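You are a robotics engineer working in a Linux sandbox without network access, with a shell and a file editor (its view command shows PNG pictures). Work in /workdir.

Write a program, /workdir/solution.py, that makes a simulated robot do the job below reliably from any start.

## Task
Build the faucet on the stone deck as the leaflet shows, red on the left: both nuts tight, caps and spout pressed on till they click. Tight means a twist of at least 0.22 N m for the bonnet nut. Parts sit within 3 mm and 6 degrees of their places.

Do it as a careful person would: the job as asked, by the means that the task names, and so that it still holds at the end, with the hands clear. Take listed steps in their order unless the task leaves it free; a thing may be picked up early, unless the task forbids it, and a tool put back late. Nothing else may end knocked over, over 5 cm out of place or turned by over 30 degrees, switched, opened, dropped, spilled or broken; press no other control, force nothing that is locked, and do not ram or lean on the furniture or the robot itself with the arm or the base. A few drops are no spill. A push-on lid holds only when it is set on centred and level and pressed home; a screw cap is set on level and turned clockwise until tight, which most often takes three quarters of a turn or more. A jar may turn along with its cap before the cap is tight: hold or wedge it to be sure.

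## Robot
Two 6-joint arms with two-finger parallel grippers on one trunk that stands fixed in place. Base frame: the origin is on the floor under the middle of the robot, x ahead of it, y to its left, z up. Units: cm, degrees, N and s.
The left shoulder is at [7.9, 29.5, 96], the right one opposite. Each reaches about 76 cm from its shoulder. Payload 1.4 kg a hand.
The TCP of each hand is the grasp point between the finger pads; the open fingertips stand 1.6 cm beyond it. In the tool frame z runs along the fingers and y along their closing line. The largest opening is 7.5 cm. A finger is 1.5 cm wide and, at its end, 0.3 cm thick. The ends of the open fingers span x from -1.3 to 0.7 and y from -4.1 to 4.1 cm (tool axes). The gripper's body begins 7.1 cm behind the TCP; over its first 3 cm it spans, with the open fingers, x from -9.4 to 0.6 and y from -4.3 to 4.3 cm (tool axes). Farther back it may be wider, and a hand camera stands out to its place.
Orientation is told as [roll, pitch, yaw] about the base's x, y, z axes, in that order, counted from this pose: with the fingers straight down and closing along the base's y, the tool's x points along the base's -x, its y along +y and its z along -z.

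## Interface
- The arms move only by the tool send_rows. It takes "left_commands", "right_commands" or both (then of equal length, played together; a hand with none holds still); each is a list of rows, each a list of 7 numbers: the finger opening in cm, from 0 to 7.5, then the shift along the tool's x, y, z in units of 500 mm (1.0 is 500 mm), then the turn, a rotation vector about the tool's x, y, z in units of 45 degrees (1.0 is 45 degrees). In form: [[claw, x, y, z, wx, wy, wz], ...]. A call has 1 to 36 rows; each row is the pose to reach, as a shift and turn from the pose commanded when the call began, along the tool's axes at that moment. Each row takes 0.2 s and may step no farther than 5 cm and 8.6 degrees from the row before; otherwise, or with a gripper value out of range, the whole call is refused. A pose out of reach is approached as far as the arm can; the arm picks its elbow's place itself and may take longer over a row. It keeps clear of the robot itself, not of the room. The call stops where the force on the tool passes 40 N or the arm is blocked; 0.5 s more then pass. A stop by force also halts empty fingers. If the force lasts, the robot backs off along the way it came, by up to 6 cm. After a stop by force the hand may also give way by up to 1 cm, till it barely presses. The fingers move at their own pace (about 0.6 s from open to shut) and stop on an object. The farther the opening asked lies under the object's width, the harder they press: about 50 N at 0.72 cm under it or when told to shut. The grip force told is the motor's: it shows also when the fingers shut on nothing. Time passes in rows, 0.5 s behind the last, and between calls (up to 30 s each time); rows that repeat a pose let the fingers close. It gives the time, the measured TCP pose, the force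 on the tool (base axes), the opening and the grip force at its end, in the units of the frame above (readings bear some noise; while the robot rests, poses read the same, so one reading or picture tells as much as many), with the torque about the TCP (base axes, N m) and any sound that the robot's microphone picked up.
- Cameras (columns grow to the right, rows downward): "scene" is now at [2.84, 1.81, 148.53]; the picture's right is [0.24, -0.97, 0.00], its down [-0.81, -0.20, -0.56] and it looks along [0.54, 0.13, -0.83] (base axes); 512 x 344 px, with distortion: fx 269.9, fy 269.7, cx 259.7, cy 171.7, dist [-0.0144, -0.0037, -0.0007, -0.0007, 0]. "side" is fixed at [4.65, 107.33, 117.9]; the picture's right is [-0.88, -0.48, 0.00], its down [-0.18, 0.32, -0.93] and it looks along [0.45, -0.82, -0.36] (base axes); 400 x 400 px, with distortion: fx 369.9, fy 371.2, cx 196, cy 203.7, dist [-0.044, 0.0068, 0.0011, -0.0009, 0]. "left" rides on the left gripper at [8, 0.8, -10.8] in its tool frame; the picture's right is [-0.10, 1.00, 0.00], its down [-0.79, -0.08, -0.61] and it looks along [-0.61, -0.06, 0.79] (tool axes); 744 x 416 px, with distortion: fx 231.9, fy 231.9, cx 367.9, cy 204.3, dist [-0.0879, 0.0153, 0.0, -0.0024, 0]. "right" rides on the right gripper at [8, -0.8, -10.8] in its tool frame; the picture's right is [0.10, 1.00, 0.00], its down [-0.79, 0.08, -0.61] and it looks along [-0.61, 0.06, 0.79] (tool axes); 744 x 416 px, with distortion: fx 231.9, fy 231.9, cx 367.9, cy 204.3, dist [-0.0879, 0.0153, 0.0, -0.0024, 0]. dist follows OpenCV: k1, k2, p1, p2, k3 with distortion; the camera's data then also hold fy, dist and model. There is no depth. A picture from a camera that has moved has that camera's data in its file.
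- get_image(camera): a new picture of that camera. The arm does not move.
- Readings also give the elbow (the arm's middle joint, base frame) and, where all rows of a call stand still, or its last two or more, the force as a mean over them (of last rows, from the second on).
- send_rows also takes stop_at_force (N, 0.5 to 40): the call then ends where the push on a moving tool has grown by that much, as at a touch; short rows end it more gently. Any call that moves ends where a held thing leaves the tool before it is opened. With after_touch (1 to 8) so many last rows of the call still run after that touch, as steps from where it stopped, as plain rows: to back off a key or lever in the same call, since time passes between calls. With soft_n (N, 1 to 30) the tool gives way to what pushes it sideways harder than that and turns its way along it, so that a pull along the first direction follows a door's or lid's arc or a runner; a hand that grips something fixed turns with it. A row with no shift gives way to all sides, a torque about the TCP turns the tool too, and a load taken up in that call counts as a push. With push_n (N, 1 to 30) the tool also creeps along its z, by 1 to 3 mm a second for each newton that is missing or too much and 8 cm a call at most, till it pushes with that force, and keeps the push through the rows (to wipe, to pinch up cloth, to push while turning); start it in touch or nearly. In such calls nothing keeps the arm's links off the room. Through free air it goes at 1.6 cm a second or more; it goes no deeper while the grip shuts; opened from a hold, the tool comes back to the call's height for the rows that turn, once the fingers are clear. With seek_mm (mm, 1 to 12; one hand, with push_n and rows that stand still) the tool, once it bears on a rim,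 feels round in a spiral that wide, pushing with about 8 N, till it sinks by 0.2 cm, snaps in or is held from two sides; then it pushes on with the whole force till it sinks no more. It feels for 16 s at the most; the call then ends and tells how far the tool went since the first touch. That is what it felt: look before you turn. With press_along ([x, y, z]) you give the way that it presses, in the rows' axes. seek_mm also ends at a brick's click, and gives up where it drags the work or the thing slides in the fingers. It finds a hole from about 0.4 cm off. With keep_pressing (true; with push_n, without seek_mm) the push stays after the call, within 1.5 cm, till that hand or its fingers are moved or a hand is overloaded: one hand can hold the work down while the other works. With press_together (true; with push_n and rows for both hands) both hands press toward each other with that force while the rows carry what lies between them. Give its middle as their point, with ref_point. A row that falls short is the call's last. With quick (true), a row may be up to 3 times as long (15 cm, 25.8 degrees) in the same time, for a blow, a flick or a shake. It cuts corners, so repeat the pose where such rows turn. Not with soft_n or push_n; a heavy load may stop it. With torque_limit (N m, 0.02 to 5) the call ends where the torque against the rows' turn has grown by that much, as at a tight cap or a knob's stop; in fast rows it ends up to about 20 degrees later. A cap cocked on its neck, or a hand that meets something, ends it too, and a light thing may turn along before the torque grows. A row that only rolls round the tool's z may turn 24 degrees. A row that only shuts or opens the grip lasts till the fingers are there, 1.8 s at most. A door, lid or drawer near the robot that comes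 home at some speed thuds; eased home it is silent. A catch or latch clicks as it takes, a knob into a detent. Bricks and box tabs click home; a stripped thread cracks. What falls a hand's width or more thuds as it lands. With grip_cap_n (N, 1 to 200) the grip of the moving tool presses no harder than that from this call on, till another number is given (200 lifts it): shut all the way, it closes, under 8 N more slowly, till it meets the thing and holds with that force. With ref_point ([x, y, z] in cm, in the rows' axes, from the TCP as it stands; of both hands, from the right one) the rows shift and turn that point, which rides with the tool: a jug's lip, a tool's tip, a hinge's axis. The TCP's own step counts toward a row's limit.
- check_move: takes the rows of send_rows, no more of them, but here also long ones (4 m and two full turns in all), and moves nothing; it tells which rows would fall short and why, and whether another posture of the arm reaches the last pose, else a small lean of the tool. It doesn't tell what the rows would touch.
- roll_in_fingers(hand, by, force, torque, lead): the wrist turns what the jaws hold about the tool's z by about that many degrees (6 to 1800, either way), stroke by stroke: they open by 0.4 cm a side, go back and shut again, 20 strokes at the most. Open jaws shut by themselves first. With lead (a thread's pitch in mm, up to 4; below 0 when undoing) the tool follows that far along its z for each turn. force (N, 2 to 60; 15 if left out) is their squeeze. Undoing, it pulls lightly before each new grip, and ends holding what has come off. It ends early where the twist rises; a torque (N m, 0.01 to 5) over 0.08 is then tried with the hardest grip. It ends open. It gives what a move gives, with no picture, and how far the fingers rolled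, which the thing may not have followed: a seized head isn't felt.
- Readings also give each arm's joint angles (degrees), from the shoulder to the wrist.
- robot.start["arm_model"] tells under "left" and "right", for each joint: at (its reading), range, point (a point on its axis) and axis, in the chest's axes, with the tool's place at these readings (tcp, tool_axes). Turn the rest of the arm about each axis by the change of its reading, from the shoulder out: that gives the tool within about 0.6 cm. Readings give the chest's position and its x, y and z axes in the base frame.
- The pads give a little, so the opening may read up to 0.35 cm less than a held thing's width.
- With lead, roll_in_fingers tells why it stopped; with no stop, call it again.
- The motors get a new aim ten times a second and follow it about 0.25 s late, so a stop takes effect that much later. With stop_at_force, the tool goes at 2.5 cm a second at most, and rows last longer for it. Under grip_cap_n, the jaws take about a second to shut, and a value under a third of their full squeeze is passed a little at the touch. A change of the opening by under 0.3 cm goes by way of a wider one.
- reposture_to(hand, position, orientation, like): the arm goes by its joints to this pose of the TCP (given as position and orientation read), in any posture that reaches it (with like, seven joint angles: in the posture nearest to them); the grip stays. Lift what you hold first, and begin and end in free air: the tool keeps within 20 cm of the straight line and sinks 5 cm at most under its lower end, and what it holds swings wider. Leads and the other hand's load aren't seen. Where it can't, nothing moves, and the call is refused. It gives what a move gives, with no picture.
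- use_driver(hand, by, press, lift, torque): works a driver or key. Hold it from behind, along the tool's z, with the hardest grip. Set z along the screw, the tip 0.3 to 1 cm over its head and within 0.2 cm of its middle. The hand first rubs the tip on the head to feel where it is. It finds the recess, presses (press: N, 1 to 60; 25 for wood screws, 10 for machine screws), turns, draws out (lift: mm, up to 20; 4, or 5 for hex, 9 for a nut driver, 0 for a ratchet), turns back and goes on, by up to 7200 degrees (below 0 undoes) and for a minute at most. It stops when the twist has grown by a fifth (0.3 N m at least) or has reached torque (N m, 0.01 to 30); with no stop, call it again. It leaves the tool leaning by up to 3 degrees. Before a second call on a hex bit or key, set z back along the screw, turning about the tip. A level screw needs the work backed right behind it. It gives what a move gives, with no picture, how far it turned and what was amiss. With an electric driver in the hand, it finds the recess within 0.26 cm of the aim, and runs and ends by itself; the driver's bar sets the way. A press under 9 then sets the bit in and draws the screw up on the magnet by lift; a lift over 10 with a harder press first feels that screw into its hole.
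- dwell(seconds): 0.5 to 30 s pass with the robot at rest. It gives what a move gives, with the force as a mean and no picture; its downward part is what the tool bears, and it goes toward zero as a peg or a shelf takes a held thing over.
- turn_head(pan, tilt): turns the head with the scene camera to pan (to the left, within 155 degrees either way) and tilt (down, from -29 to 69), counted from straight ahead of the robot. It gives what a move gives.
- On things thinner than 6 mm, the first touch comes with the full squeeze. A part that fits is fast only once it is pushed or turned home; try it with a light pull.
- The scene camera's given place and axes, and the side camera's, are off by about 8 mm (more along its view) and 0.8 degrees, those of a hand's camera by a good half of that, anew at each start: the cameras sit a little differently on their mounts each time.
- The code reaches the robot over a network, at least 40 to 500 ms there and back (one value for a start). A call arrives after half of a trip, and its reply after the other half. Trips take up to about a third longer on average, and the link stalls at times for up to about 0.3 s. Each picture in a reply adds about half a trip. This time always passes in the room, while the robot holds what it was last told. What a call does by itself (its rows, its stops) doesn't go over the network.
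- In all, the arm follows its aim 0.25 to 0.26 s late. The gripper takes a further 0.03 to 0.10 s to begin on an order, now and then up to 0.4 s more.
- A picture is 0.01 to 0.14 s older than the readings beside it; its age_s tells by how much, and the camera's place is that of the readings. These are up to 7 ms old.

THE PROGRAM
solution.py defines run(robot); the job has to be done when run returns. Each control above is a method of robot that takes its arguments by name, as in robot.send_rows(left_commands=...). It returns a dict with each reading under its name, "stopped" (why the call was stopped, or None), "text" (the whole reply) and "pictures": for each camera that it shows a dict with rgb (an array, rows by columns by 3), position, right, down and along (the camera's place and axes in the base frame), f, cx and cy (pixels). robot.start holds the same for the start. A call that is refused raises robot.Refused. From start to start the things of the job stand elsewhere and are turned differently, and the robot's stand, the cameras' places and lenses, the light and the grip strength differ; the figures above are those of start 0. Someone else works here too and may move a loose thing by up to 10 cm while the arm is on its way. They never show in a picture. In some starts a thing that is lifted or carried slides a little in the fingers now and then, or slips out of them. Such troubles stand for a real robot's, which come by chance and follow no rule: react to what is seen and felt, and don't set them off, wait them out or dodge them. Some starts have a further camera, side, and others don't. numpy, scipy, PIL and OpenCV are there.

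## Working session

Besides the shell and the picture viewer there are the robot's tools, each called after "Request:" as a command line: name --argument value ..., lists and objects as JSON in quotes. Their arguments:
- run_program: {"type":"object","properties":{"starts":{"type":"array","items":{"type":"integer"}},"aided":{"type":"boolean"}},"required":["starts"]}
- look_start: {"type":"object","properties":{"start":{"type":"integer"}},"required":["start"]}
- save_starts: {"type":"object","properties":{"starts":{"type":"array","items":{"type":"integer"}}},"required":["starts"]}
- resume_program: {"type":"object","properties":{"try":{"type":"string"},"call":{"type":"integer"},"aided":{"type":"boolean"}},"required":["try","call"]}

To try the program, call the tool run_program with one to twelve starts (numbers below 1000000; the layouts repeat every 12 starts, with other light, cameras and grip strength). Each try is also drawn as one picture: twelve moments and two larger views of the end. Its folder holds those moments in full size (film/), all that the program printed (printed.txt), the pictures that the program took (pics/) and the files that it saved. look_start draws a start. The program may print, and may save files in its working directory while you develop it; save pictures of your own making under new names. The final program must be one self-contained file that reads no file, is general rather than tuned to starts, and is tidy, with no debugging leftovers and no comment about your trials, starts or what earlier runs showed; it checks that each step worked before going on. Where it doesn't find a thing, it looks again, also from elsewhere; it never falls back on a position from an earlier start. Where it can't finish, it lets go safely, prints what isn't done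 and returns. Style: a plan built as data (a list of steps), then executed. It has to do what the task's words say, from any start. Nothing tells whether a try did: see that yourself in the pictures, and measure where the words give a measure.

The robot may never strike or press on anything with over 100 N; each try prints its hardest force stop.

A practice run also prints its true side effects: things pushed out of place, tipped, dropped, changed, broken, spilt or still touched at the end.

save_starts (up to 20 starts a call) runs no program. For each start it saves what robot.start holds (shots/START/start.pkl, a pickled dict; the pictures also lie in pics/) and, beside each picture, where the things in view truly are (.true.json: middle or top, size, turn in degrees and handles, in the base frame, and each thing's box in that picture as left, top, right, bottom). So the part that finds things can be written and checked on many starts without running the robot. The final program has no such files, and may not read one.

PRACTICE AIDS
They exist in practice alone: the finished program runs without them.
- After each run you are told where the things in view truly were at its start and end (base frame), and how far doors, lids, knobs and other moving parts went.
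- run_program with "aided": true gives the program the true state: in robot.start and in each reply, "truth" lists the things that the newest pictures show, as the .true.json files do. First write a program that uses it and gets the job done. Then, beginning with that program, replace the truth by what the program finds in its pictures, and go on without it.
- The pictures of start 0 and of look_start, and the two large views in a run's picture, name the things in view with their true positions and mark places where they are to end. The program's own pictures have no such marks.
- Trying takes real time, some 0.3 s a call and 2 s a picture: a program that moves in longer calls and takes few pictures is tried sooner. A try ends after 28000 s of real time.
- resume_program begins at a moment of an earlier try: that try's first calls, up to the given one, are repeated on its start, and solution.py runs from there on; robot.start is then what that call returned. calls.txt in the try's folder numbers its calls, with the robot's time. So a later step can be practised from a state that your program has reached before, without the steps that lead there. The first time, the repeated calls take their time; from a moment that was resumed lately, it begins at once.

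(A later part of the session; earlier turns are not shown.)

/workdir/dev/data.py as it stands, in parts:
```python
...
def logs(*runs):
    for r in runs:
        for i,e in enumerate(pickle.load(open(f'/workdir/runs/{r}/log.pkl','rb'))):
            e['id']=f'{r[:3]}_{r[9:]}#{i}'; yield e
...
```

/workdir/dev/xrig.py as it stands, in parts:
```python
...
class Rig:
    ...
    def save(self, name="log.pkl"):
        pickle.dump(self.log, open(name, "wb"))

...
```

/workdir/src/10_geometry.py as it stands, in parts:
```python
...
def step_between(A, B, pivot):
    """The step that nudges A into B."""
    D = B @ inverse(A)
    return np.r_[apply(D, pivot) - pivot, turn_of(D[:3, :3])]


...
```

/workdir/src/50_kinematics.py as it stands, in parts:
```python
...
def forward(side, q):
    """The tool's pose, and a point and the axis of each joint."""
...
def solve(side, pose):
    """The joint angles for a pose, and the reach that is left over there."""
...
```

Request:
run_program --starts '[0,1,2,3,4,5,6,7,8,9,10,11]' --aided true

```text
start 0: the program ran to its end; ended at 111 s after 101 calls; force stops 0; side effects: none; picture: runs/013_start0/film.png
truly, at the start (base frame, cm): faucet deck middle [57.0, 27.3, 80.2], turned -91.0 degrees; red cartridge middle [39.1, 35.2, 77.9], turned -78.0 degrees; tall handle base middle [34.8, 20.5, 76.3], turned -80.0 degrees; cross handle middle [35.1, 43.1, 75.3], turned -15.0 degrees; blue cartridge middle [51.3, -7.4, 78.3], turned 149.0 degrees; tall handle base middle [44.5, 20.8, 76.3], turned -56.0 degrees; cross handle middle [40.8, 3.6, 75.5], turned -77.0 degrees; spout gasket middle [60.0, 63.5, 75.5], turned -90.0 degrees; low spout base middle [50.0, 62.6, 75.4], turned -67.0 degrees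; lift rod middle [45.5, -12.5, 79.1], turned -90.0 degrees; bonnet nut middle [52.5, 49.9, 75.3], turned 167.0 degrees; red index cap middle [40.4, 67.5, 75.1], turned -108.0 degrees; bonnet nut middle [53.5, 0.0, 75.3], turned -90.0 degrees; blue index cap middle [37.9, -15.4, 75.1], turned 168.0 degrees; gooseneck spout middle [57.3, -12.0, 81.4], turned -90.0 degrees; white rod cap middle [49.6, -22.3, 75.1], turned 43.0 degrees
truly, at the end (base frame, cm): faucet deck middle [57.0, 27.3, 80.2], turned -91.0 degrees; red cartridge middle [39.1, 35.2, 77.9], turned -78.0 degrees; tall handle base middle [34.8, 20.5, 76.3], turned -80.0 degrees; cross handle middle [35.1, 43.1, 75.3], turned -15.0 degrees; blue cartridge middle [51.3, -7.4, 78.3], turned 149.0 degrees; tall handle base middle [44.5, 20.8, 76.3], turned -56.0 degrees; cross handle middle [40.8, 3.6, 75.5], turned -77.0 degrees; spout gasket middle [60.0, 63.5, 75.5], turned -90.0 degrees; low spout base middle [50.0, 62.6, 75.4], turned -67.0 degrees; lift rod middle [45.5, -12.5, 79.1], turned -90.0 degrees; bonnet nut middle [52.5, 49.9, 75.3], turned 167.0 degrees; red index cap middle [40.4, 67.5, 75.1], turned -108.0 degrees; bonnet nut middle [53.5, 0.0, 75.3], turned -90.0 degrees; blue index cap middle [37.9, -15.4, 75.1], turned 168.0 degrees; gooseneck spout middle [57.3, -12.0, 81.4], turned -90.0 degrees; white rod cap middle [49.6, -22.3, 75.1], turned 43.0 degrees

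start 1: the program ran to its end; ended at 105 s after 101 calls; force stops 1, the hardest at 40 N; side effects: none; picture: runs/013_start1/film.png
truly, at the start (base frame, cm): faucet deck middle [61.8, 14.6, 80.2], turned -91.0 degrees; red cartridge middle [49.0, 19.3, 77.9], turned -17.0 degrees; tall handle base middle [45.8, 32.9, 76.3], turned -19.0 degrees; cross handle middle [49.2, 44.5, 75.5], turned -125.0 degrees; blue cartridge middle [47.7, 3.7, 77.9], turned -67.0 degrees; tall handle base middle [76.0, -6.3, 76.3], turned 151.0 degrees; cross handle middle [41.4, 19.1, 75.1], turned -104.0 degrees; spout gasket middle [63.6, 56.0, 75.5], turned -91.0 degrees; low spout base middle [41.6, 59.6, 75.4], turned 157.0 degrees; lift rod middle [50.5, -22.5, 79.1], turned -90.0 degrees; bonnet nut middle [56.9, 44.6, 75.3], turned -91.0 degrees; red index cap middle [54.3, 60.1, 75.1], turned 142.0 degrees; bonnet nut middle [52.6, -12.7, 75.3], turned -31.0 degrees; blue index cap middle [44.6, -21.9, 75.1], turned 35.0 degrees; gooseneck spout middle [62.3, -22.0, 81.4], turned -90.0 degrees; white rod cap middle [43.5, -37.3, 75.1], turned -94.0 degrees
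truly, at the end (base frame, cm): faucet deck middle [61.8, 14.6, 80.2], turned -91.0 degrees; red cartridge middle [49.0, 19.3, 77.9], turned -17.0 degrees; tall handle base middle [45.8, 32.9, 76.3], turned -19.0 degrees; cross handle middle [49.2, 44.5, 75.5], turned -125.0 degrees; blue cartridge middle [47.7, 3.7, 77.9], turned -67.0 degrees; tall handle base middle [76.0, -6.3, 76.3], turned 151.0 degrees; cross handle middle [41.4, 19.1, 75.1], turned -104.0 degrees; spout gasket middle [63.6, 56.0, 75.5], turned -91.0 degrees; low spout base middle [41.6, 59.6, 75.4], turned 157.0 degrees; lift rod middle [50.5, -22.5, 79.1], turned -90.0 degrees; bonnet nut middle [56.9, 44.6, 75.3], turned -91.0 degrees; red index cap middle [54.3, 60.1, 75.1], turned 142.0 degrees; bonnet nut middle [52.6, -12.7, 75.3], turned -31.0 degrees; blue index cap middle [44.6, -21.9, 75.1], turned 35.0 degrees; gooseneck spout middle [62.3, -22.0, 81.4], turned -90.0 degrees; white rod cap middle [43.5, -37.3, 75.1], turned -94.0 degrees
travel: ['stopped in row 7 (left hand): the force on the tool passed its limit at 40 N (the readings are from after the stop); the commanded pose is now the measured one']

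start 2: the program ran to its end; ended at 108 s after 101 calls; force stops 0; side effects: none; picture: runs/013_start2/film.png
truly, at the start (base frame, cm): faucet deck middle [55.0, 16.0, 80.2], turned -90.0 degrees; red cartridge middle [64.7, 32.2, 77.9], turned 164.0 degrees; tall handle base middle [41.6, 47.8, 76.7], turned 19.0 degrees; cross handle middle [41.5, 33.6, 75.1], turned -163.0 degrees; blue cartridge middle [44.5, 15.2, 77.9], turned -170.0 degrees; tall handle base middle [46.3, -10.0, 76.7], turned -90.0 degrees; cross handle middle [36.1, -8.5, 75.5], turned -56.0 degrees; spout gasket middle [59.2, 57.0, 75.5], turned -90.0 degrees; low spout base middle [47.2, 60.2, 75.4], turned 38.0 degrees; lift rod middle [45.5, -22.5, 79.1], turned -90.0 degrees; bonnet nut middle [54.1, 46.2, 75.3], turned 8.0 degrees; red index cap middle [40.8, 59.1, 75.1], turned 105.0 degrees; bonnet nut middle [46.4, -16.6, 75.3], turned -34.0 degrees; blue index cap middle [31.3, -18.3, 74.8], turned 2.0 degrees; gooseneck spout middle [57.3, -22.0, 81.4], turned -90.0 degrees; white rod cap middle [35.2, -23.7, 75.5], turned -110.0 degrees
truly, at the end (base frame, cm): faucet deck middle [55.0, 16.0, 80.2], turned -90.0 degrees; red cartridge middle [64.7, 32.2, 77.9], turned 164.0 degrees; tall handle base middle [41.6, 47.8, 76.7], turned 19.0 degrees; cross handle middle [41.5, 33.6, 75.1], turned -163.0 degrees; blue cartridge middle [44.5, 15.2, 77.9], turned -170.0 degrees; tall handle base middle [46.3, -10.0, 76.7], turned -90.0 degrees; cross handle middle [36.1, -8.5, 75.5], turned -56.0 degrees; spout gasket middle [59.2, 57.0, 75.5], turned -90.0 degrees; low spout base middle [47.2, 60.2, 75.4], turned 38.0 degrees; lift rod middle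 [45.5, -22.5, 79.1], turned -90.0 degrees; bonnet nut middle [54.1, 46.2, 75.3], turned 8.0 degrees; red index cap middle [40.8, 59.1, 75.1], turned 105.0 degrees; bonnet nut middle [46.4, -16.6, 75.3], turned -34.0 degrees; blue index cap middle [31.3, -18.3, 74.8], turned 2.0 degrees; gooseneck spout middle [57.3, -22.0, 81.4], turned -90.0 degrees; white rod cap middle [35.2, -23.7, 75.5], turned -110.0 degrees

start 3: the program ran to its end; ended at 138 s after 101 calls; force stops 1, the hardest at 40 N; side effects: none; picture: runs/013_start3/film.png
truly, at the start (base frame, cm): faucet deck middle [55.0, 26.0, 80.2], turned -90.0 degrees; red cartridge middle [66.1, 25.4, 77.9], turned 153.0 degrees; tall handle base middle [40.5, 29.5, 76.3], turned 157.0 degrees; cross handle middle [38.4, 59.4, 75.5], turned 149.0 degrees; blue cartridge middle [59.8, -23.0, 77.9], turned 97.0 degrees; tall handle base middle [37.3, 11.4, 76.3], turned 6.0 degrees; cross handle middle [40.8, -26.4, 75.1], turned 37.0 degrees; spout gasket middle [60.0, 63.5, 75.5], turned -90.0 degrees; low spout base middle [43.6, 72.9, 75.1], turned -53.0 degrees; lift rod middle [45.5, -12.5, 79.1], turned -90.0 degrees; bonnet nut middle [49.1, 55.9, 75.3], turned -131.0 degrees; red index cap middle [35.4, 68.4, 75.1], turned 150.0 degrees; bonnet nut middle [56.9, -4.1, 75.3], turned 95.0 degrees; blue index cap middle [46.7, -8.0, 75.1], turned 152.0 degrees; gooseneck spout middle [57.3, -12.0, 81.4], turned -90.0 degrees; white rod cap middle [35.1, -11.5, 75.5], turned -132.0 degrees
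truly, at the end (base frame, cm): faucet deck middle [55.0, 26.0, 80.2], turned -90.0 degrees; red cartridge middle [66.1, 25.4, 77.9], turned 153.0 degrees; tall handle base middle [40.5, 29.5, 76.3], turned 157.0 degrees; cross handle middle [38.4, 59.4, 75.5], turned 149.0 degrees; blue cartridge middle [59.8, -23.0, 77.9], turned 97.0 degrees; tall handle base middle [37.3, 11.4, 76.3], turned 6.0 degrees; cross handle middle [40.8, -26.4, 75.1], turned 37.0 degrees; spout gasket middle [60.0, 63.5, 75.5], turned -90.0 degrees; low spout base middle [43.6, 72.9, 75.1], turned -53.0 degrees; lift rod middle [45.5, -12.5, 79.1], turned -90.0 degrees; bonnet nut middle [49.1, 55.9, 75.3], turned -131.0 degrees; red index cap middle [35.4, 68.4, 75.1], turned 150.0 degrees; bonnet nut middle [56.9, -4.1, 75.3], turned 95.0 degrees; blue index cap middle [46.7, -8.0, 75.1], turned 152.0 degrees; gooseneck spout middle [57.3, -12.0, 81.4], turned -90.0 degrees; white rod cap middle [35.1, -11.5, 75.5], turned -132.0 degrees
travel: ['stopped in row 7 (right hand): the force on the tool passed its limit at 40 N (the readings are from after the stop); the commanded pose is now the measured one']

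start 4: the program ran to its end; ended at 36 s after 25 calls; force stops 0; side effects: none; picture: runs/013_start4/film.png
truly, at the start (base frame, cm): faucet deck middle [56.3, 16.9, 80.2], turned -87.0 degrees; red cartridge middle [70.3, 50.3, 77.9], turned 102.0 degrees; tall handle base middle [42.0, 17.9, 76.3], turned -28.0 degrees; cross handle middle [40.9, 55.2, 75.5], turned 148.0 degrees; blue cartridge middle [70.1, -15.1, 77.9], turned -106.0 degrees; tall handle base middle [32.9, 28.9, 76.3], turned 19.0 degrees; cross handle middle [37.0, 2.3, 75.1], turned -60.0 degrees; spout gasket middle [60.0, 53.5, 75.5], turned -90.0 degrees; low spout base middle [51.9, 56.7, 75.4], turned 141.0 degrees; lift rod middle [45.5, -22.5, 79.1], turned -90.0 degrees; bonnet nut middle [53.1, 46.9, 75.3], turned 126.0 degrees; red index cap middle [40.9, 64.1, 74.8], turned 173.0 degrees; bonnet nut middle [52.2, -16.5, 75.3], turned -135.0 degrees; blue index cap middle [38.5, -18.7, 75.1], turned -90.0 degrees; gooseneck spout middle [57.3, -22.0, 81.4], turned -90.0 degrees; white rod cap middle [34.4, -32.2, 75.1], turned 163.0 degrees
truly, at the end (base frame, cm): faucet deck middle [56.3, 16.9, 80.2], turned -87.0 degrees; red cartridge middle [70.3, 50.3, 77.9], turned 102.0 degrees; tall handle base middle [42.0, 17.9, 76.3], turned -28.0 degrees; cross handle middle [40.9, 55.2, 75.5], turned 148.0 degrees; blue cartridge middle [70.1, -15.1, 77.9], turned -106.0 degrees; tall handle base middle [32.9, 28.9, 76.3], turned 19.0 degrees; cross handle middle [37.0, 2.3, 75.1], turned -60.0 degrees; spout gasket middle [60.0, 53.5, 75.5], turned -90.0 degrees; low spout base middle [51.9, 56.7, 75.4], turned 141.0 degrees; lift rod middle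 [45.5, -22.5, 79.1], turned -90.0 degrees; bonnet nut middle [53.1, 46.9, 75.3], turned 126.0 degrees; red index cap middle [40.9, 64.1, 74.8], turned 173.0 degrees; bonnet nut middle [52.2, -16.5, 75.3], turned -135.0 degrees; blue index cap middle [38.5, -18.7, 75.1], turned -90.0 degrees; gooseneck spout middle [57.3, -22.0, 81.4], turned -90.0 degrees; white rod cap middle [34.4, -32.2, 75.1], turned 163.0 degrees

start 5: the program ran to its end; ended at 35 s after 25 calls; force stops 0; side effects: none; picture: runs/013_start5/film.png
truly, at the start (base frame, cm): faucet deck middle [50.6, 24.7, 80.2], turned 150.0 degrees; red cartridge middle [63.8, 45.8, 78.3], turned 90.0 degrees; tall handle base middle [46.3, 47.0, 76.7], turned -90.0 degrees; cross handle middle [37.9, 60.1, 75.5], turned -6.0 degrees; blue cartridge middle [64.2, 6.6, 77.9], turned 84.0 degrees; tall handle base middle [39.5, -27.9, 76.3], turned -72.0 degrees; cross handle middle [43.6, -0.7, 75.5], turned -9.0 degrees; spout gasket middle [60.0, 58.5, 75.5], turned -90.0 degrees; low spout base middle [48.6, 58.1, 75.4], turned -61.0 degrees; lift rod middle [45.8, -15.9, 79.1], turned -91.0 degrees; bonnet nut middle [54.4, 48.2, 75.3], turned -62.0 degrees; red index cap middle [50.4, 71.9, 74.8], turned 149.0 degrees; bonnet nut middle [56.8, -0.9, 75.3], turned 99.0 degrees; blue index cap middle [42.7, -10.8, 75.1], turned -179.0 degrees; gooseneck spout middle [57.6, -15.6, 81.4], turned -91.0 degrees; white rod cap middle [31.8, -12.4, 75.1], turned 110.0 degrees
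truly, at the end (base frame, cm): faucet deck middle [50.6, 24.7, 80.2], turned 150.0 degrees; red cartridge middle [63.8, 45.8, 78.3], turned 90.0 degrees; tall handle base middle [46.3, 47.0, 76.7], turned -90.0 degrees; cross handle middle [37.9, 60.1, 75.5], turned -6.0 degrees; blue cartridge middle [64.2, 6.6, 77.9], turned 84.0 degrees; tall handle base middle [39.5, -27.9, 76.3], turned -72.0 degrees; cross handle middle [43.6, -0.7, 75.5], turned -9.0 degrees; spout gasket middle [60.0, 58.5, 75.5], turned -90.0 degrees; low spout base middle [48.6, 58.1, 75.4], turned -61.0 degrees; lift rod middle [45.8, -15.9, 79.1], turned -91.0 degrees; bonnet nut middle [54.4, 48.2, 75.3], turned -62.0 degrees; red index cap middle [50.4, 71.9, 74.8], turned 149.0 degrees; bonnet nut middle [56.8, -0.9, 75.3], turned 99.0 degrees; blue index cap middle [42.7, -10.8, 75.1], turned -179.0 degrees; gooseneck spout middle [57.6, -15.6, 81.4], turned -91.0 degrees; white rod cap middle [31.8, -12.4, 75.1], turned 110.0 degrees

start 6: the program ran to its end; ended at 35 s after 25 calls; force stops 0; side effects: none; picture: runs/013_start6/film.png
truly, at the start (base frame, cm): faucet deck middle [53.8, 8.1, 80.2], turned -92.0 degrees; red cartridge middle [32.0, 48.6, 78.3], turned 73.0 degrees; tall handle base middle [33.1, 17.4, 76.3], turned 135.0 degrees; cross handle middle [58.2, 30.8, 75.6], turned -152.0 degrees; blue cartridge middle [58.0, -24.6, 78.3], turned 41.0 degrees; tall handle base middle [34.3, -19.7, 76.7], turned -10.0 degrees; cross handle middle [33.4, 6.3, 75.1], turned -66.0 degrees; spout gasket middle [55.0, 43.5, 75.5], turned -90.0 degrees; low spout base middle [40.3, 45.6, 75.4], turned 10.0 degrees; lift rod middle [40.9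, -32.4, 79.1], turned -91.0 degrees; bonnet nut middle [45.0, 37.0, 75.3], turned 37.0 degrees; red index cap middle [39.1, 55.3, 74.8], turned -152.0 degrees; bonnet nut middle [51.2, -22.3, 75.3], turned -138.0 degrees; blue index cap middle [44.8, -26.2, 75.1], turned 102.0 degrees; gooseneck spout middle [52.8, -32.1, 81.4], turned -91.0 degrees; white rod cap middle [47.8, -41.6, 75.1], turned -178.0 degrees
truly, at the end (base frame, cm): faucet deck middle [53.8, 8.1, 80.2], turned -92.0 degrees; red cartridge middle [32.0, 48.6, 78.3], turned 73.0 degrees; tall handle base middle [33.1, 17.4, 76.3], turned 135.0 degrees; cross handle middle [58.2, 30.8, 75.6], turned -152.0 degrees; blue cartridge middle [58.0, -24.6, 78.3], turned 41.0 degrees; tall handle base middle [34.3, -19.7, 76.7], turned -10.0 degrees; cross handle middle [33.4, 6.3, 75.1], turned -66.0 degrees; spout gasket middle [55.0, 43.5, 75.5], turned -90.0 degrees; low spout base middle [40.3, 45.6, 75.4], turned 10.0 degrees; lift rod middle [40.9, -32.4, 79.1], turned -91.0 degrees; bonnet nut middle [45.0, 37.0, 75.3], turned 37.0 degrees; red index cap middle [39.1, 55.3, 74.8], turned -152.0 degrees; bonnet nut middle [51.2, -22.3, 75.3], turned -138.0 degrees; blue index cap middle [44.8, -26.2, 75.1], turned 102.0 degrees; gooseneck spout middle [52.8, -32.1, 81.4], turned -91.0 degrees; white rod cap middle [47.8, -41.6, 75.1], turned -178.0 degrees

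start 7: the program ran to its end; ended at 34 s after 25 calls; force stops 0; side effects: none; picture: runs/013_start7/film.png
truly, at the start (base frame, cm): faucet deck middle [55.9, 13.1, 80.2], turned -92.0 degrees; red cartridge middle [32.6, 27.2, 77.9], turned 116.0 degrees; tall handle base middle [50.1, 46.5, 76.7], turned -13.0 degrees; cross handle middle [43.0, 15.5, 75.1], turned -176.0 degrees; blue cartridge middle [75.9, -16.3, 77.9], turned 42.0 degrees; tall handle base middle [47.7, -41.2, 76.3], turned 93.0 degrees; cross handle middle [34.4, 20.3, 75.1], turned 0.0 degrees; spout gasket middle [59.6, 50.1, 75.5], turned -88.0 degrees; low spout base middle [37.9, 39.7, 75.4], turned -3.0 degrees; lift rod middle [44.9, -25.9, 79.1], turned -88.0 degrees; bonnet nut middle [50.9, 37.6, 75.3], turned 69.0 degrees; red index cap middle [38.5, 53.7, 75.1], turned 150.0 degrees; bonnet nut middle [52.4, -13.1, 75.3], turned -88.0 degrees; blue index cap middle [48.7, -19.3, 75.1], turned 117.0 degrees; gooseneck spout middle [56.7, -25.0, 81.4], turned -88.0 degrees; white rod cap middle [34.5, -24.9, 75.5], turned 14.0 degrees
truly, at the end (base frame, cm): faucet deck middle [55.9, 13.1, 80.2], turned -92.0 degrees; red cartridge middle [32.6, 27.2, 77.9], turned 116.0 degrees; tall handle base middle [50.1, 46.5, 76.7], turned -13.0 degrees; cross handle middle [43.0, 15.5, 75.1], turned -176.0 degrees; blue cartridge middle [75.9, -16.3, 77.9], turned 42.0 degrees; tall handle base middle [47.7, -41.2, 76.3], turned 93.0 degrees; cross handle middle [34.4, 20.3, 75.1], turned 0.0 degrees; spout gasket middle [59.6, 50.1, 75.5], turned -88.0 degrees; low spout base middle [37.9, 39.7, 75.4], turned -3.0 degrees; lift rod middle [44.9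, -25.9, 79.1], turned -88.0 degrees; bonnet nut middle [50.9, 37.6, 75.3], turned 69.0 degrees; red index cap middle [38.5, 53.7, 75.1], turned 150.0 degrees; bonnet nut middle [52.4, -13.1, 75.3], turned -88.0 degrees; blue index cap middle [48.7, -19.3, 75.1], turned 117.0 degrees; gooseneck spout middle [56.7, -25.0, 81.4], turned -88.0 degrees; white rod cap middle [34.5, -24.9, 75.5], turned 14.0 degrees

start 8: the program ran to its end; ended at 36 s after 25 calls; force stops 0; side effects: none; picture: runs/013_start8/film.png
truly, at the start (base frame, cm): faucet deck middle [53.6, 10.4, 80.2], turned -94.0 degrees; red cartridge middle [42.6, 22.4, 77.9], turned 172.0 degrees; tall handle base middle [44.7, 34.0, 76.7], turned -18.0 degrees; cross handle middle [64.5, 39.1, 75.5], turned 160.0 degrees; blue cartridge middle [64.5, 4.4, 77.9], turned -29.0 degrees; tall handle base middle [35.3, -28.1, 76.7], turned 158.0 degrees; cross handle middle [34.7, 2.8, 75.1], turned -162.0 degrees; spout gasket middle [60.0, 48.5, 75.5], turned -90.0 degrees; low spout base middle [40.1, 58.8, 75.1], turned 58.0 degrees; lift rod middle [43.6, -26.9, 79.1], turned -92.0 degrees; bonnet nut middle [56.1, 35.1, 75.3], turned 147.0 degrees; red index cap middle [35.9, 48.2, 75.1], turned -166.0 degrees; bonnet nut middle [53.8, -11.7, 75.3], turned -94.0 degrees; blue index cap middle [44.8, -23.2, 75.1], turned 54.0 degrees; gooseneck spout middle [55.4, -26.7, 81.4], turned -92.0 degrees; white rod cap middle [36.0, -36.9, 75.1], turned -6.0 degrees
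truly, at the end (base frame, cm): faucet deck middle [53.6, 10.4, 80.2], turned -94.0 degrees; red cartridge middle [42.6, 22.4, 77.9], turned 172.0 degrees; tall handle base middle [44.7, 34.0, 76.7], turned -18.0 degrees; cross handle middle [64.5, 39.1, 75.5], turned 160.0 degrees; blue cartridge middle [64.5, 4.4, 77.9], turned -29.0 degrees; tall handle base middle [35.3, -28.1, 76.7], turned 158.0 degrees; cross handle middle [34.7, 2.8, 75.1], turned -162.0 degrees; spout gasket middle [60.0, 48.5, 75.5], turned -90.0 degrees; low spout base middle [40.1, 58.8, 75.1], turned 58.0 degrees; lift rod middle [43.6, -26.9, 79.1], turned -92.0 degrees; bonnet nut middle [56.1, 35.1, 75.3], turned 147.0 degrees; red index cap middle [35.9, 48.2, 75.1], turned -166.0 degrees; bonnet nut middle [53.8, -11.7, 75.3], turned -94.0 degrees; blue index cap middle [44.8, -23.2, 75.1], turned 54.0 degrees; gooseneck spout middle [55.4, -26.7, 81.4], turned -92.0 degrees; white rod cap middle [36.0, -36.9, 75.1], turned -6.0 degrees

start 9: the program ran to its end; ended at 39 s after 25 calls; force stops 3, the hardest at 40 N; side effects: none; picture: runs/013_start9/film.png
truly, at the start (base frame, cm): faucet deck middle [66.1, 6.7, 80.2], turned -85.0 degrees; red cartridge middle [51.5, 15.7, 77.9], turned -14.0 degrees; tall handle base middle [48.7, 7.5, 76.3], turned -118.0 degrees; cross handle middle [47.7, 24.5, 75.1], turned -105.0 degrees; blue cartridge middle [45.3, -29.1, 77.9], turned 76.0 degrees; tall handle base middle [53.4, -44.1, 76.3], turned -72.0 degrees; cross handle middle [45.9, -12.7, 75.2], turned 45.0 degrees; spout gasket middle [69.0, 46.4, 75.5], turned -93.0 degrees; low spout base middle [55.0, 32.9, 75.4], turned -1.0 degrees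; lift rod middle [58.0, -32.5, 79.1], turned -89.0 degrees; bonnet nut middle [62.6, 31.6, 75.3], turned 179.0 degrees; red index cap middle [53.5, 44.4, 75.1], turned 43.0 degrees; bonnet nut middle [61.2, -22.7, 75.3], turned 168.0 degrees; blue index cap middle [50.9, -28.9, 75.1], turned -89.0 degrees; gooseneck spout middle [69.8, -31.8, 81.4], turned -89.0 degrees; white rod cap middle [45.6, -44.5, 75.1], turned 151.0 degrees
truly, at the end (base frame, cm): faucet deck middle [66.1, 6.7, 80.2], turned -85.0 degrees; red cartridge middle [51.5, 15.7, 77.9], turned -14.0 degrees; tall handle base middle [48.7, 7.5, 76.3], turned -118.0 degrees; cross handle middle [47.7, 24.5, 75.1], turned -105.0 degrees; blue cartridge middle [45.3, -29.1, 77.9], turned 76.0 degrees; tall handle base middle [53.4, -44.1, 76.3], turned -72.0 degrees; cross handle middle [45.9, -12.7, 75.2], turned 45.0 degrees; spout gasket middle [69.0, 46.4, 75.5], turned -93.0 degrees; low spout base middle [55.0, 32.9, 75.4], turned -1.0 degrees; lift rod middle [58.0, -32.5, 79.1], turned -89.0 degrees; bonnet nut middle [62.6, 31.6, 75.3], turned 179.0 degrees; red index cap middle [53.5, 44.4, 75.1], turned 43.0 degrees; bonnet nut middle [61.2, -22.7, 75.3], turned 168.0 degrees; blue index cap middle [50.9, -28.9, 75.1], turned -89.0 degrees; gooseneck spout middle [69.8, -31.8, 81.4], turned -89.0 degrees; white rod cap middle [45.6, -44.5, 75.1], turned 151.0 degrees
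travel: ['stopped in row 8 (right hand): the force on the tool passed its limit at 40 N (the readings are from after the stop); the commanded pose is now the measured one']
travel: ['stopped in row 4 (right hand): the force on the tool passed its limit at 40 N (the readings are from after the stop); the commanded pose is now the measured one']
travel: ['stopped in row 2 (right hand): the force on the tool passed its limit at 40 N (the readings are from after the stop); the commanded pose is now the measured one']

start 10: the program ran to its end; ended at 36 s after 25 calls; force stops 0; side effects: none; picture: runs/013_start10/film.png
truly, at the start (base frame, cm): faucet deck middle [52.5, 17.6, 80.2], turned -85.0 degrees; red cartridge middle [50.1, 63.2, 77.9], turned 125.0 degrees; tall handle base middle [36.9, 28.0, 76.3], turned 0.0 degrees; cross handle middle [63.6, 45.7, 75.3], turned 30.0 degrees; blue cartridge middle [29.3, -33.2, 77.9], turned -51.0 degrees; tall handle base middle [35.8, 18.8, 76.3], turned 9.0 degrees; cross handle middle [33.1, 5.7, 75.1], turned -53.0 degrees; spout gasket middle [55.0, 53.5, 75.5], turned -90.0 degrees; low spout base middle [39.1, 53.9, 75.4], turned 12.0 degrees; lift rod middle [40.5, -22.5, 79.1], turned -90.0 degrees; bonnet nut middle [45.6, 39.4, 75.3], turned -75.0 degrees; red index cap middle [32.3, 63.7, 74.8], turned -54.0 degrees; bonnet nut middle [47.4, -13.1, 75.3], turned -7.0 degrees; blue index cap middle [42.0, -18.9, 75.1], turned 76.0 degrees; gooseneck spout middle [52.3, -22.0, 81.4], turned -90.0 degrees; white rod cap middle [44.1, -32.5, 75.1], turned 162.0 degrees
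truly, at the end (base frame, cm): faucet deck middle [52.5, 17.6, 80.2], turned -85.0 degrees; red cartridge middle [50.1, 63.2, 77.9], turned 125.0 degrees; tall handle base middle [36.9, 28.0, 76.3], turned 0.0 degrees; cross handle middle [63.6, 45.7, 75.3], turned 30.0 degrees; blue cartridge middle [29.3, -33.2, 77.9], turned -51.0 degrees; tall handle base middle [35.8, 18.8, 76.3], turned 9.0 degrees; cross handle middle [33.1, 5.7, 75.1], turned -53.0 degrees; spout gasket middle [55.0, 53.5, 75.5], turned -90.0 degrees; low spout base middle [39.1, 53.9, 75.4], turned 12.0 degrees; lift rod middle [40.5, -22.5, 79.1], turned -90.0 degrees; bonnet nut middle [45.6, 39.4, 75.3], turned -75.0 degrees; red index cap middle [32.3, 63.7, 74.8], turned -54.0 degrees; bonnet nut middle [47.4, -13.1, 75.3], turned -7.0 degrees; blue index cap middle [42.0, -18.9, 75.1], turned 76.0 degrees; gooseneck spout middle [52.3, -22.0, 81.4], turned -90.0 degrees; white rod cap middle [44.1, -32.5, 75.1], turned 162.0 degrees

start 11: the program ran to its end; ended at 38 s after 25 calls; force stops 0; side effects: none; picture: runs/013_start11/film.png
truly, at the start (base frame, cm): faucet deck middle [56.9, 15.3, 80.2], turned -93.0 degrees; red cartridge middle [41.9, 19.5, 77.9], turned -143.0 degrees; tall handle base middle [50.1, 50.8, 76.7], turned 142.0 degrees; cross handle middle [39.9, 30.7, 75.1], turned -29.0 degrees; blue cartridge middle [50.3, -33.2, 77.9], turned -138.0 degrees; tall handle base middle [71.2, 13.6, 76.3], turned -104.0 degrees; cross handle middle [43.2, 11.9, 75.1], turned 92.0 degrees; spout gasket middle [65.0, 53.5, 75.5], turned -90.0 degrees; low spout base middle [77.1, 51.8, 75.1], turned -6.0 degrees; lift rod middle [50.5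, -22.5, 79.1], turned -90.0 degrees; bonnet nut middle [61.8, 40.6, 75.3], turned 120.0 degrees; red index cap middle [42.6, 43.7, 75.1], turned -37.0 degrees; bonnet nut middle [59.0, -6.6, 75.3], turned 41.0 degrees; blue index cap middle [52.4, -15.6, 75.1], turned -112.0 degrees; gooseneck spout middle [62.3, -22.0, 81.4], turned -90.0 degrees; white rod cap middle [38.0, -21.7, 75.1], turned 36.0 degrees
truly, at the end (base frame, cm): faucet deck middle [56.9, 15.3, 80.2], turned -93.0 degrees; red cartridge middle [41.9, 19.5, 77.9], turned -143.0 degrees; tall handle base middle [50.1, 50.8, 76.7], turned 142.0 degrees; cross handle middle [39.9, 30.7, 75.1], turned -29.0 degrees; blue cartridge middle [50.3, -33.2, 77.9], turned -138.0 degrees; tall handle base middle [71.2, 13.6, 76.3], turned -104.0 degrees; cross handle middle [43.2, 11.9, 75.1], turned 92.0 degrees; spout gasket middle [65.0, 53.5, 75.5], turned -90.0 degrees; low spout base middle [77.1, 51.8, 75.1], turned -6.0 degrees; lift rod middle [50.5, -22.5, 79.1], turned -90.0 degrees; bonnet nut middle [61.8, 40.6, 75.3], turned 120.0 degrees; red index cap middle [42.6, 43.7, 75.1], turned -37.0 degrees; bonnet nut middle [59.0, -6.6, 75.3], turned 41.0 degrees; blue index cap middle [52.4, -15.6, 75.1], turned -112.0 degrees; gooseneck spout middle [62.3, -22.0, 81.4], turned -90.0 degrees; white rod cap middle [38.0, -21.7, 75.1], turned 36.0 degrees
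```

```bash
cd /workdir; cat runs/013_start9/calls.txt | tr '\n' ';' | cut -c1-900; echo; cd dev; cat > c6.py <<'EOF'
from data import *
for s in (1,3,9,4):
    print(s)
    for e in logs(f'013_start{s}'):
        if e['tag']=='survey': print('  ',e['side'],e['view'],e['q'].round(0),e['hand'][:3,3].round(1),'%.1f'%solve(e['side'],e['hand'])[1])
from PIL import Image, ImageDraw
W=330;H=170; im=Image.new('RGB',(W*4,H*6),'white'); d=ImageDraw.Draw(im)
for s in range(4):
    S=pickle.load(open(f'/workdir/runs/013_start{s}/steps.pkl','rb')); A=np.array([x[0] for x in S]); Q=np.array([x[1] for x in S]); J=np.array([x[2] for x in S])
    print(s,'fk-vs-joint',np.abs(Q-J).max(0))
    for j in range(6):
        for k in range(2):
            a=A[k*37:(k+1)*37,j]; q=Q[k*37:(k+1)*37,j]; x0=s*W+k*165+5; y0=j*H+H//2; sg=-1 if j==2 else 1; m=a.mean()
            d.line([(x0+i*4.2,y0-sg*(v-m)*32) for i,v in enumerate(a)],fill='gray'); d.line([(x0+i*4.2,y0-sg*(v-m)*32) for i,v in enumerate(q)],fill='red')
        d.text((s*W+3,j*H),f's{s} j{j}',fill='black')
im.save('/workdir/v/c6.png')
EOF
python3 c6.py
```

```text
1 2.5 s send_rows;2 5.2 s send_rows;3 5.6 s get_image;4 8.2 s send_rows;5 8.5 s get_image;6 11.2 s send_rows;7 11.5 s get_image;8 14.0 s send_rows;9 14.3 s get_image;10 16.5 s send_rows;11 16.7 s get_image;12 19.2 s send_rows;13 19.5 s get_image;14 22.6 s send_rows;15 25.0 s send_rows;16 25.2 s get_image;17 28.0 s send_rows;18 28.3 s get_image;19 30.7 s send_rows;20 31.0 s get_image;21 35.5 s send_rows;22 35.7 s get_image;23 37.4 s send_rows;24 37.7 s get_image;25 39.1 s send_rows;

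1
   left (10, 30, 100, 0) [-11.  16.  82.  82.  90.  -0.] [35.5 35.5 99.8] 8.9
   left (-30, 34, 100, 0) [30. 26. 68. 85. 90.  0.] [35.6 12.8 99.9] 5.7
   left (-18, 52, 98, 18) [18. 59. 17. 81. 90.  0.] [55.8 13.7 97.5] 0.0
   left (0, 56, 98, 25) [-0. 61. 18. 78. 90. -0.] [59.4 30.2 96.1] 0.0
   left (22, 52, 98, 18) [-16.  61.  20.  78.  90.  -1.] [56.6 45.  95.1] 0.1
   right (-10, 30, 100, 0) [-10.  15.  83.  83.  90.  -1.] [ 34.9 -35.  100. ] 9.1
   right (30, 34, 100, 0) [31. 25. 69. 86. 89. -0.] [ 34.8 -12.5 100.2] 5.8
   right (40, 52, 98, 18) [41. 54. 26. 83. 89.  0.] [43.3  2.6 97.3] 0.3
   right (20, 56, 98, 25) [21. 55. 26. 74. 90.  1.] [ 55.5 -11.2  97. ] 0.3
   right (0, 52, 98, 18) [ 1. 53. 29. 80. 90.  0.] [ 55.8 -29.5  96.8] 0.4
3
   left (10, 30, 100, 0) [-10.  16.  81.  83.  90.  -0.] [ 35.5  35.4 100. ] 8.7
   left (-30, 34, 100, 0) [30. 26. 68. 86. 90.  0.] [35.5 12.8 99.9] 5.7
   left (-18, 52, 98, 18) [18. 61. 14. 85. 90.  0.] [54.9 13.9 97.1] 0.0
   left (0, 56, 98, 25) [-0. 62. 14. 80. 90.  0.] [59.4 30.1 96.8] 0.0
   left (22, 52, 98, 18) [-22.  61.  14.  87.  90.  -0.] [52.9 49.1 96.9] -0.0
   right (-10, 30, 100, 0) [-10.  16.  82.  83.  90.   0.] [ 35.3 -35.2 100.1] 8.9
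   right (30, 34, 100, 0) [30. 26. 68. 86. 89.  0.] [ 35.5 -12.7 100. ] 5.6
   right (40, 52, 98, 18) [40. 61. 14. 84. 89.  1.] [45.4  3.4 96.9] 0.0
   right (20, 56, 98, 25) [20. 61. 14. 78. 90.  0.] [ 56.8 -11.2  97.2] 0.0
   right (0, 52, 98, 18) [ 5. 59. 20. 77. 90. -0.] [ 59.  -25.8  95.9] 0.1
9
   left (10, 30, 100, 0) [-11.  16.  81.  83.  90.  -1.] [ 35.3  35.5 100.3] 8.7
   left (-30, 34, 100, 0) [30. 25. 69. 85. 90. -0.] [35.4 13.  99.9] 5.9
   left (-18, 52, 98, 18) [18. 58. 17. 86. 90. -0.] [53.7 14.6 97.4] 0.0
   left (0, 56, 98, 25) [-0. 62. 14. 79. 90.  0.] [59.8 30.1 96.8] -0.0
   left (22, 52, 98, 18) [-22.  58.  20.  84.  90.   0.] [52.6 49.  96.6] 0.1
   right (-10, 30, 100, 0) [-10.  15.  82.  82.  90.   1.] [ 35.2 -35.1 100.1] 9.0
   right (30, 34, 100, 0) [30. 26. 69. 82. 90.  1.] [ 36.8 -12.   99.7] 5.8
   right (40, 52, 98, 18) [40. 58. 19. 73. 90.  1.] [48.4  5.5 98.7] 0.1
   right (20, 56, 98, 25) [27. 60. 33. 57. 90.  1.] [57.7 -3.7 91. ] 0.7
   right (0, 52, 98, 18) [24. 59. 33. 58. 90.  1.] [58.5 -6.8 91.6] 0.7
4
   left (10, 30, 100, 0) [-10.  16.  82.  82.  90.  -0.] [35.4 35.  99.9] 8.9
   left (-30, 34, 100, 0) [30. 26. 68. 86. 90.  0.] [ 35.3  12.7 100.2] 5.7
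   left (-18, 52, 98, 18) [18. 60. 14. 87. 90.  0.] [53.9 14.3 97.2] 0.0
   left (0, 56, 98, 25) [ 0. 60. 18. 77. 90. -0.] [59.7 30.1 96.9] 0.0
   left (22, 52, 98, 18) [-22.  58.  20.  83.  90.  -0.] [52.8 49.  96.9] 0.1
   right (-10, 30, 100, 0) [-10.  16.  82.  82.  90.  -0.] [ 35.3 -35.1 100. ] 8.9
   right (30, 34, 100, 0) [30. 26. 68. 86. 90. -1.] [ 35.7 -13.   99.9] 5.7
   right (40, 52, 98, 18) [40. 61. 14. 89. 90. -0.] [44.1  2.1 96.7] -0.0
   right (20, 56, 98, 25) [20. 62. 14. 80. 90.  0.] [ 56.3 -11.7  96.6] 0.0
   right (0, 52, 98, 18) [-0. 57. 22. 83. 90.  0.] [ 56.5 -30.2  97. ] 0.1
0 fk-vs-joint [0.08 0.13 0.27 0.19 0.12 0.09]
1 fk-vs-joint [0.1  0.13 0.32 0.22 0.1  0.11]
2 fk-vs-joint [0.07 0.21 0.36 0.25 0.11 0.11]
3 fk-vs-joint [0.08 0.16 0.25 0.17 0.11 0.09]
```

View /workdir/v/c6.png

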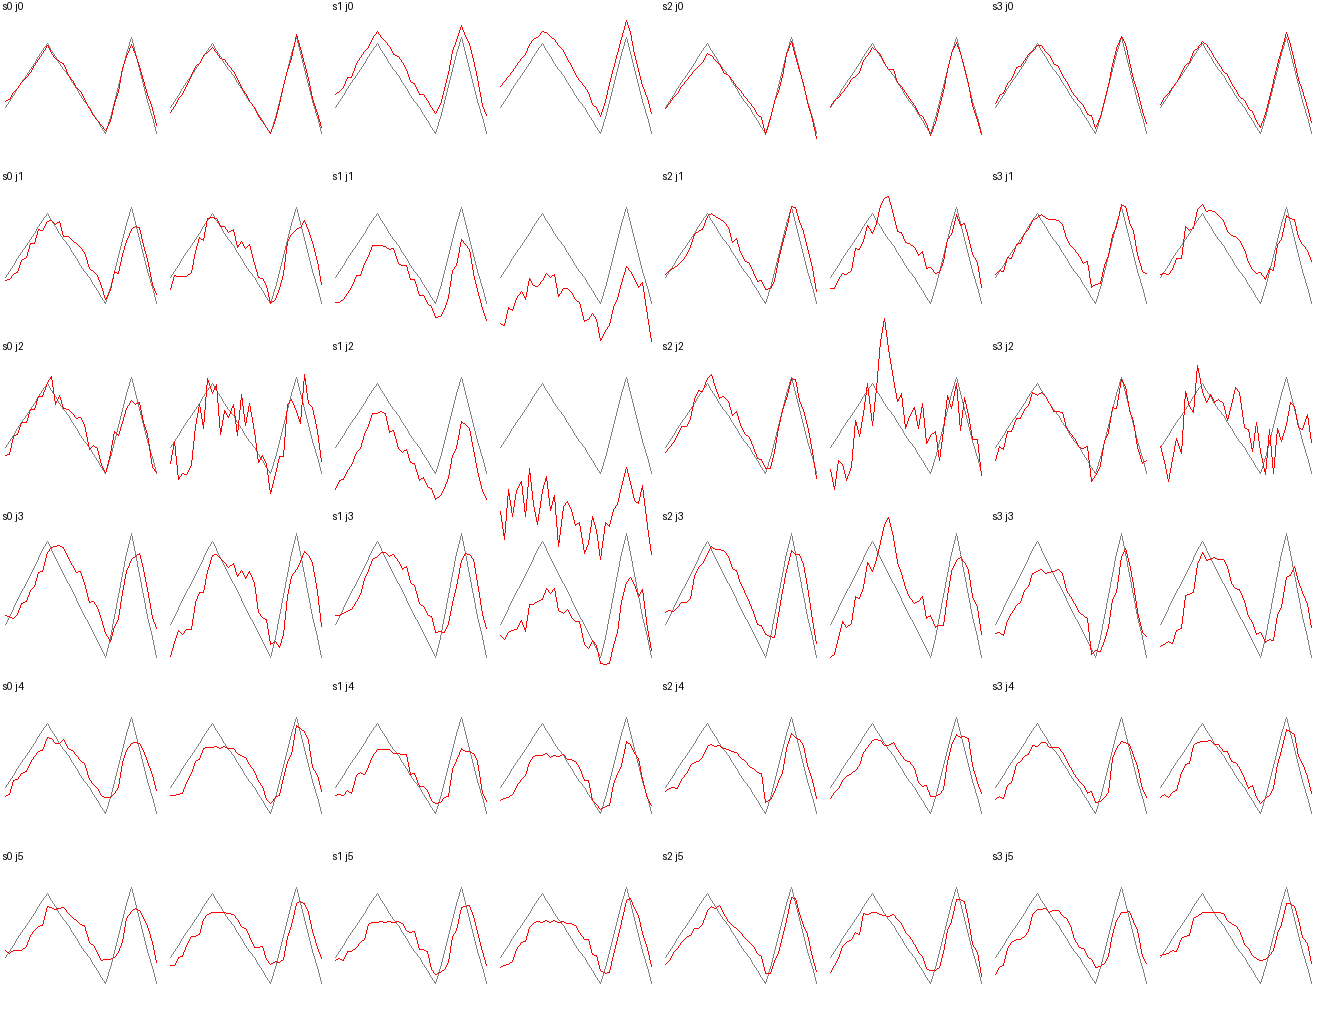

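```bash
cd /workdir/dev; cat > c7.py <<'EOF'
from data import *
for s in (0,2,3):
    side='left' if s%2==0 else 'right'
    S=pickle.load(open(f'/workdir/runs/013_start{s}/steps.pkl','rb')); A=np.array([x[0] for x in S]); Q=np.array([x[1] for x in S]); J=np.array([x[2] for x in S])
    for k in range(2):
        a,q=A[k*37:k*37+37],J[k*37:k*37+37]
        E=np.array([step_between(forward(side,x)[0],forward(side,y)[0],forward(side,x)[0][:3,3]) for x,y in zip(a,Q[k*37:k*37+37])])
        print(s,k,'q',a[0].round(0),'spare %.1f'%solve(side,forward(side,a[0])[0])[1])
        print('   up  ',E[5:11].mean(0),E[5:11].std(0)); print('   down',E[17:25].mean(0),E[17:25].std(0))
        if s==2:
            for j in (1,2,3): print('     j',j,' '.join('%.1f'%v for v in (q-a)[:,j]))
            for j in (0,2): print('     xyz',j,' '.join('%.0f'%(v*10) for v in E[:,j]))
EOF
python3 c7.py
```

```text
0 0 q [ 0. 22. 92. 36. 90.  0.] spare 11.4
   up   [ 0.18 -0.04  0.2  -0.17 -0.65 -0.66] [0.01 0.02 0.05 0.05 0.1  0.13]
   down [-0.27  0.05 -0.28  0.06  1.07  0.7 ] [0.05 0.02 0.05 0.04 0.1  0.1 ]
0 1 q [-5. 57. 41. 37. 90.  0.] spare 1.5
   up   [ 0.18 -0.09  0.19  0.   -0.67 -0.7 ] [0.1  0.05 0.12 0.11 0.24 0.09]
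   down [-0.26  0.06 -0.45 -0.15  1.01  0.66] [0.1  0.04 0.16 0.14 0.26 0.11]
2 0 q [ 0. 22. 92. 36. 90.  0.] spare 11.4
   up   [ 0.18  0.05  0.18 -0.34 -0.59 -0.54] [0.05 0.04 0.06 0.07 0.08 0.09]
   down [-0.19  0.05 -0.27  0.37  0.89  0.58] [0.03 0.03 0.04 0.13 0.09 0.12]
     j 1 0.2 0.0 -0.1 -0.3 -0.3 -0.3 -0.3 -0.1 -0.2 -0.4 -0.2 0.1 0.3 0.5 0.5 0.5 0.3 0.5 0.4 0.3 0.4 0.4 0.3 0.5 0.4 -0.1 -0.3 -0.3 -0.2 -0.2 0.0 0.5 0.5 0.7 0.7 0.6 0.3
     j 2 -0.0 0.2 0.2 0.3 0.2 0.3 0.4 -0.1 -0.2 0.1 -0.0 -0.4 -0.3 -0.1 -0.4 -0.4 -0.2 -0.5 -0.4 -0.2 -0.2 -0.3 -0.1 -0.3 -0.1 0.4 0.3 0.2 0.1 0.1 0.1 -0.4 -0.2 -0.5 -0.5 -0.2 0.2
     j 3 0.4 0.2 -0.1 -0.4 -0.4 -0.7 -0.8 -0.4 -0.3 -0.5 -0.5 -0.0 0.2 0.5 0.7 0.7 0.7 0.8 0.9 0.7 0.6 0.7 0.5 0.8 0.7 0.0 -0.6 -0.7 -0.6 -0.5 -0.6 0.0 0.7 0.9 1.0 0.5 0.5
     xyz 0 -2 -2 -1 0 1 1 2 2 2 2 2 2 0 -2 -1 -2 -2 -1 -2 -2 -2 -2 -2 -2 -2 -2 1 2 2 1 2 2 -2 -2 -2 -1 -3
     xyz 2 -2 -1 -0 1 2 1 1 1 3 2 2 1 -1 -3 -3 -3 -2 -3 -2 -2 -3 -2 -3 -3 -3 -2 1 2 1 1 0 -1 -3 -4 -4 -4 -4
2 1 q [-5. 57. 41. 37. 90.  0.] spare 1.5
   up   [ 0.1   0.07  0.17 -0.08 -0.56 -0.55] [0.1  0.06 0.15 0.06 0.21 0.1 ]
   down [-0.08  0.04 -0.55  0.    0.89  0.58] [0.1  0.06 0.16 0.1  0.31 0.08]
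     j 1 -0.1 -0.4 -0.4 -0.4 -0.6 -0.7 -0.3 -0.5 -0.4 -0.2 -0.4 -0.1 0.6 1.2 1.2 1.0 0.7 0.9 0.7 0.9 1.1 0.9 1.1 0.9 1.1 0.4 -0.2 -0.1 0.1 -0.2 -0.1 0.1 0.6 0.5 0.7 0.8 0.6
     j 2 0.4 1.3 0.7 1.1 1.8 1.6 0.5 1.1 0.6 -0.1 1.0 0.2 -1.6 -2.7 -1.6 -1.1 -0.5 -1.1 -0.2 -0.7 -1.5 -0.6 -1.4 -0.7 -1.0 -0.5 1.0 0.2 -0.5 0.3 0.1 0.9 -0.5 -0.0 -0.3 -0.5 -0.0
     j 3 -0.9 -1.1 -0.8 -0.7 -1.0 -1.3 -0.8 -1.0 -1.1 -0.4 -0.7 -0.4 0.4 1.4 1.5 1.4 0.9 0.8 0.7 0.5 0.9 1.0 1.2 1.0 1.2 0.1 -0.5 -1.0 -0.6 -0.4 -0.8 -0.0 0.4 0.6 0.8 0.9 0.8
     xyz 0 2 -0 1 -1 -1 0 1 1 2 2 -0 1 3 3 -1 -2 -2 -0 -2 -0 1 -2 -0 -2 -2 1 -1 3 4 1 3 -3 -1 -2 -3 -2 -3
     xyz 2 1 -2 2 -1 -2 0 2 1 3 4 -0 2 4 3 -5 -6 -5 -3 -7 -5 -3 -7 -4 -7 -7 0 -3 3 5 2 3 -7 -4 -6 -7 -7 -7
3 0 q [ 0. 22. 92. 36. 90.  0.] spare 11.4
   up   [ 0.23  0.15  0.03  0.15 -0.64  0.8 ] [0.02 0.06 0.02 0.14 0.07 0.14]
   down [-0.16  0.13 -0.5  -0.01  0.94 -0.34] [0.02 0.04 0.03 0.06 0.15 0.1 ]
3 1 q [ 5. 57. 41. 37. 90.  0.] spare 1.5
   up   [ 0.22  0.22 -0.01  0.06 -0.56  0.79] [0.12 0.03 0.19 0.06 0.35 0.12]
   down [ 0.01  0.16 -0.37  0.12  0.51 -0.42] [0.14 0.02 0.27 0.1  0.43 0.12]
```

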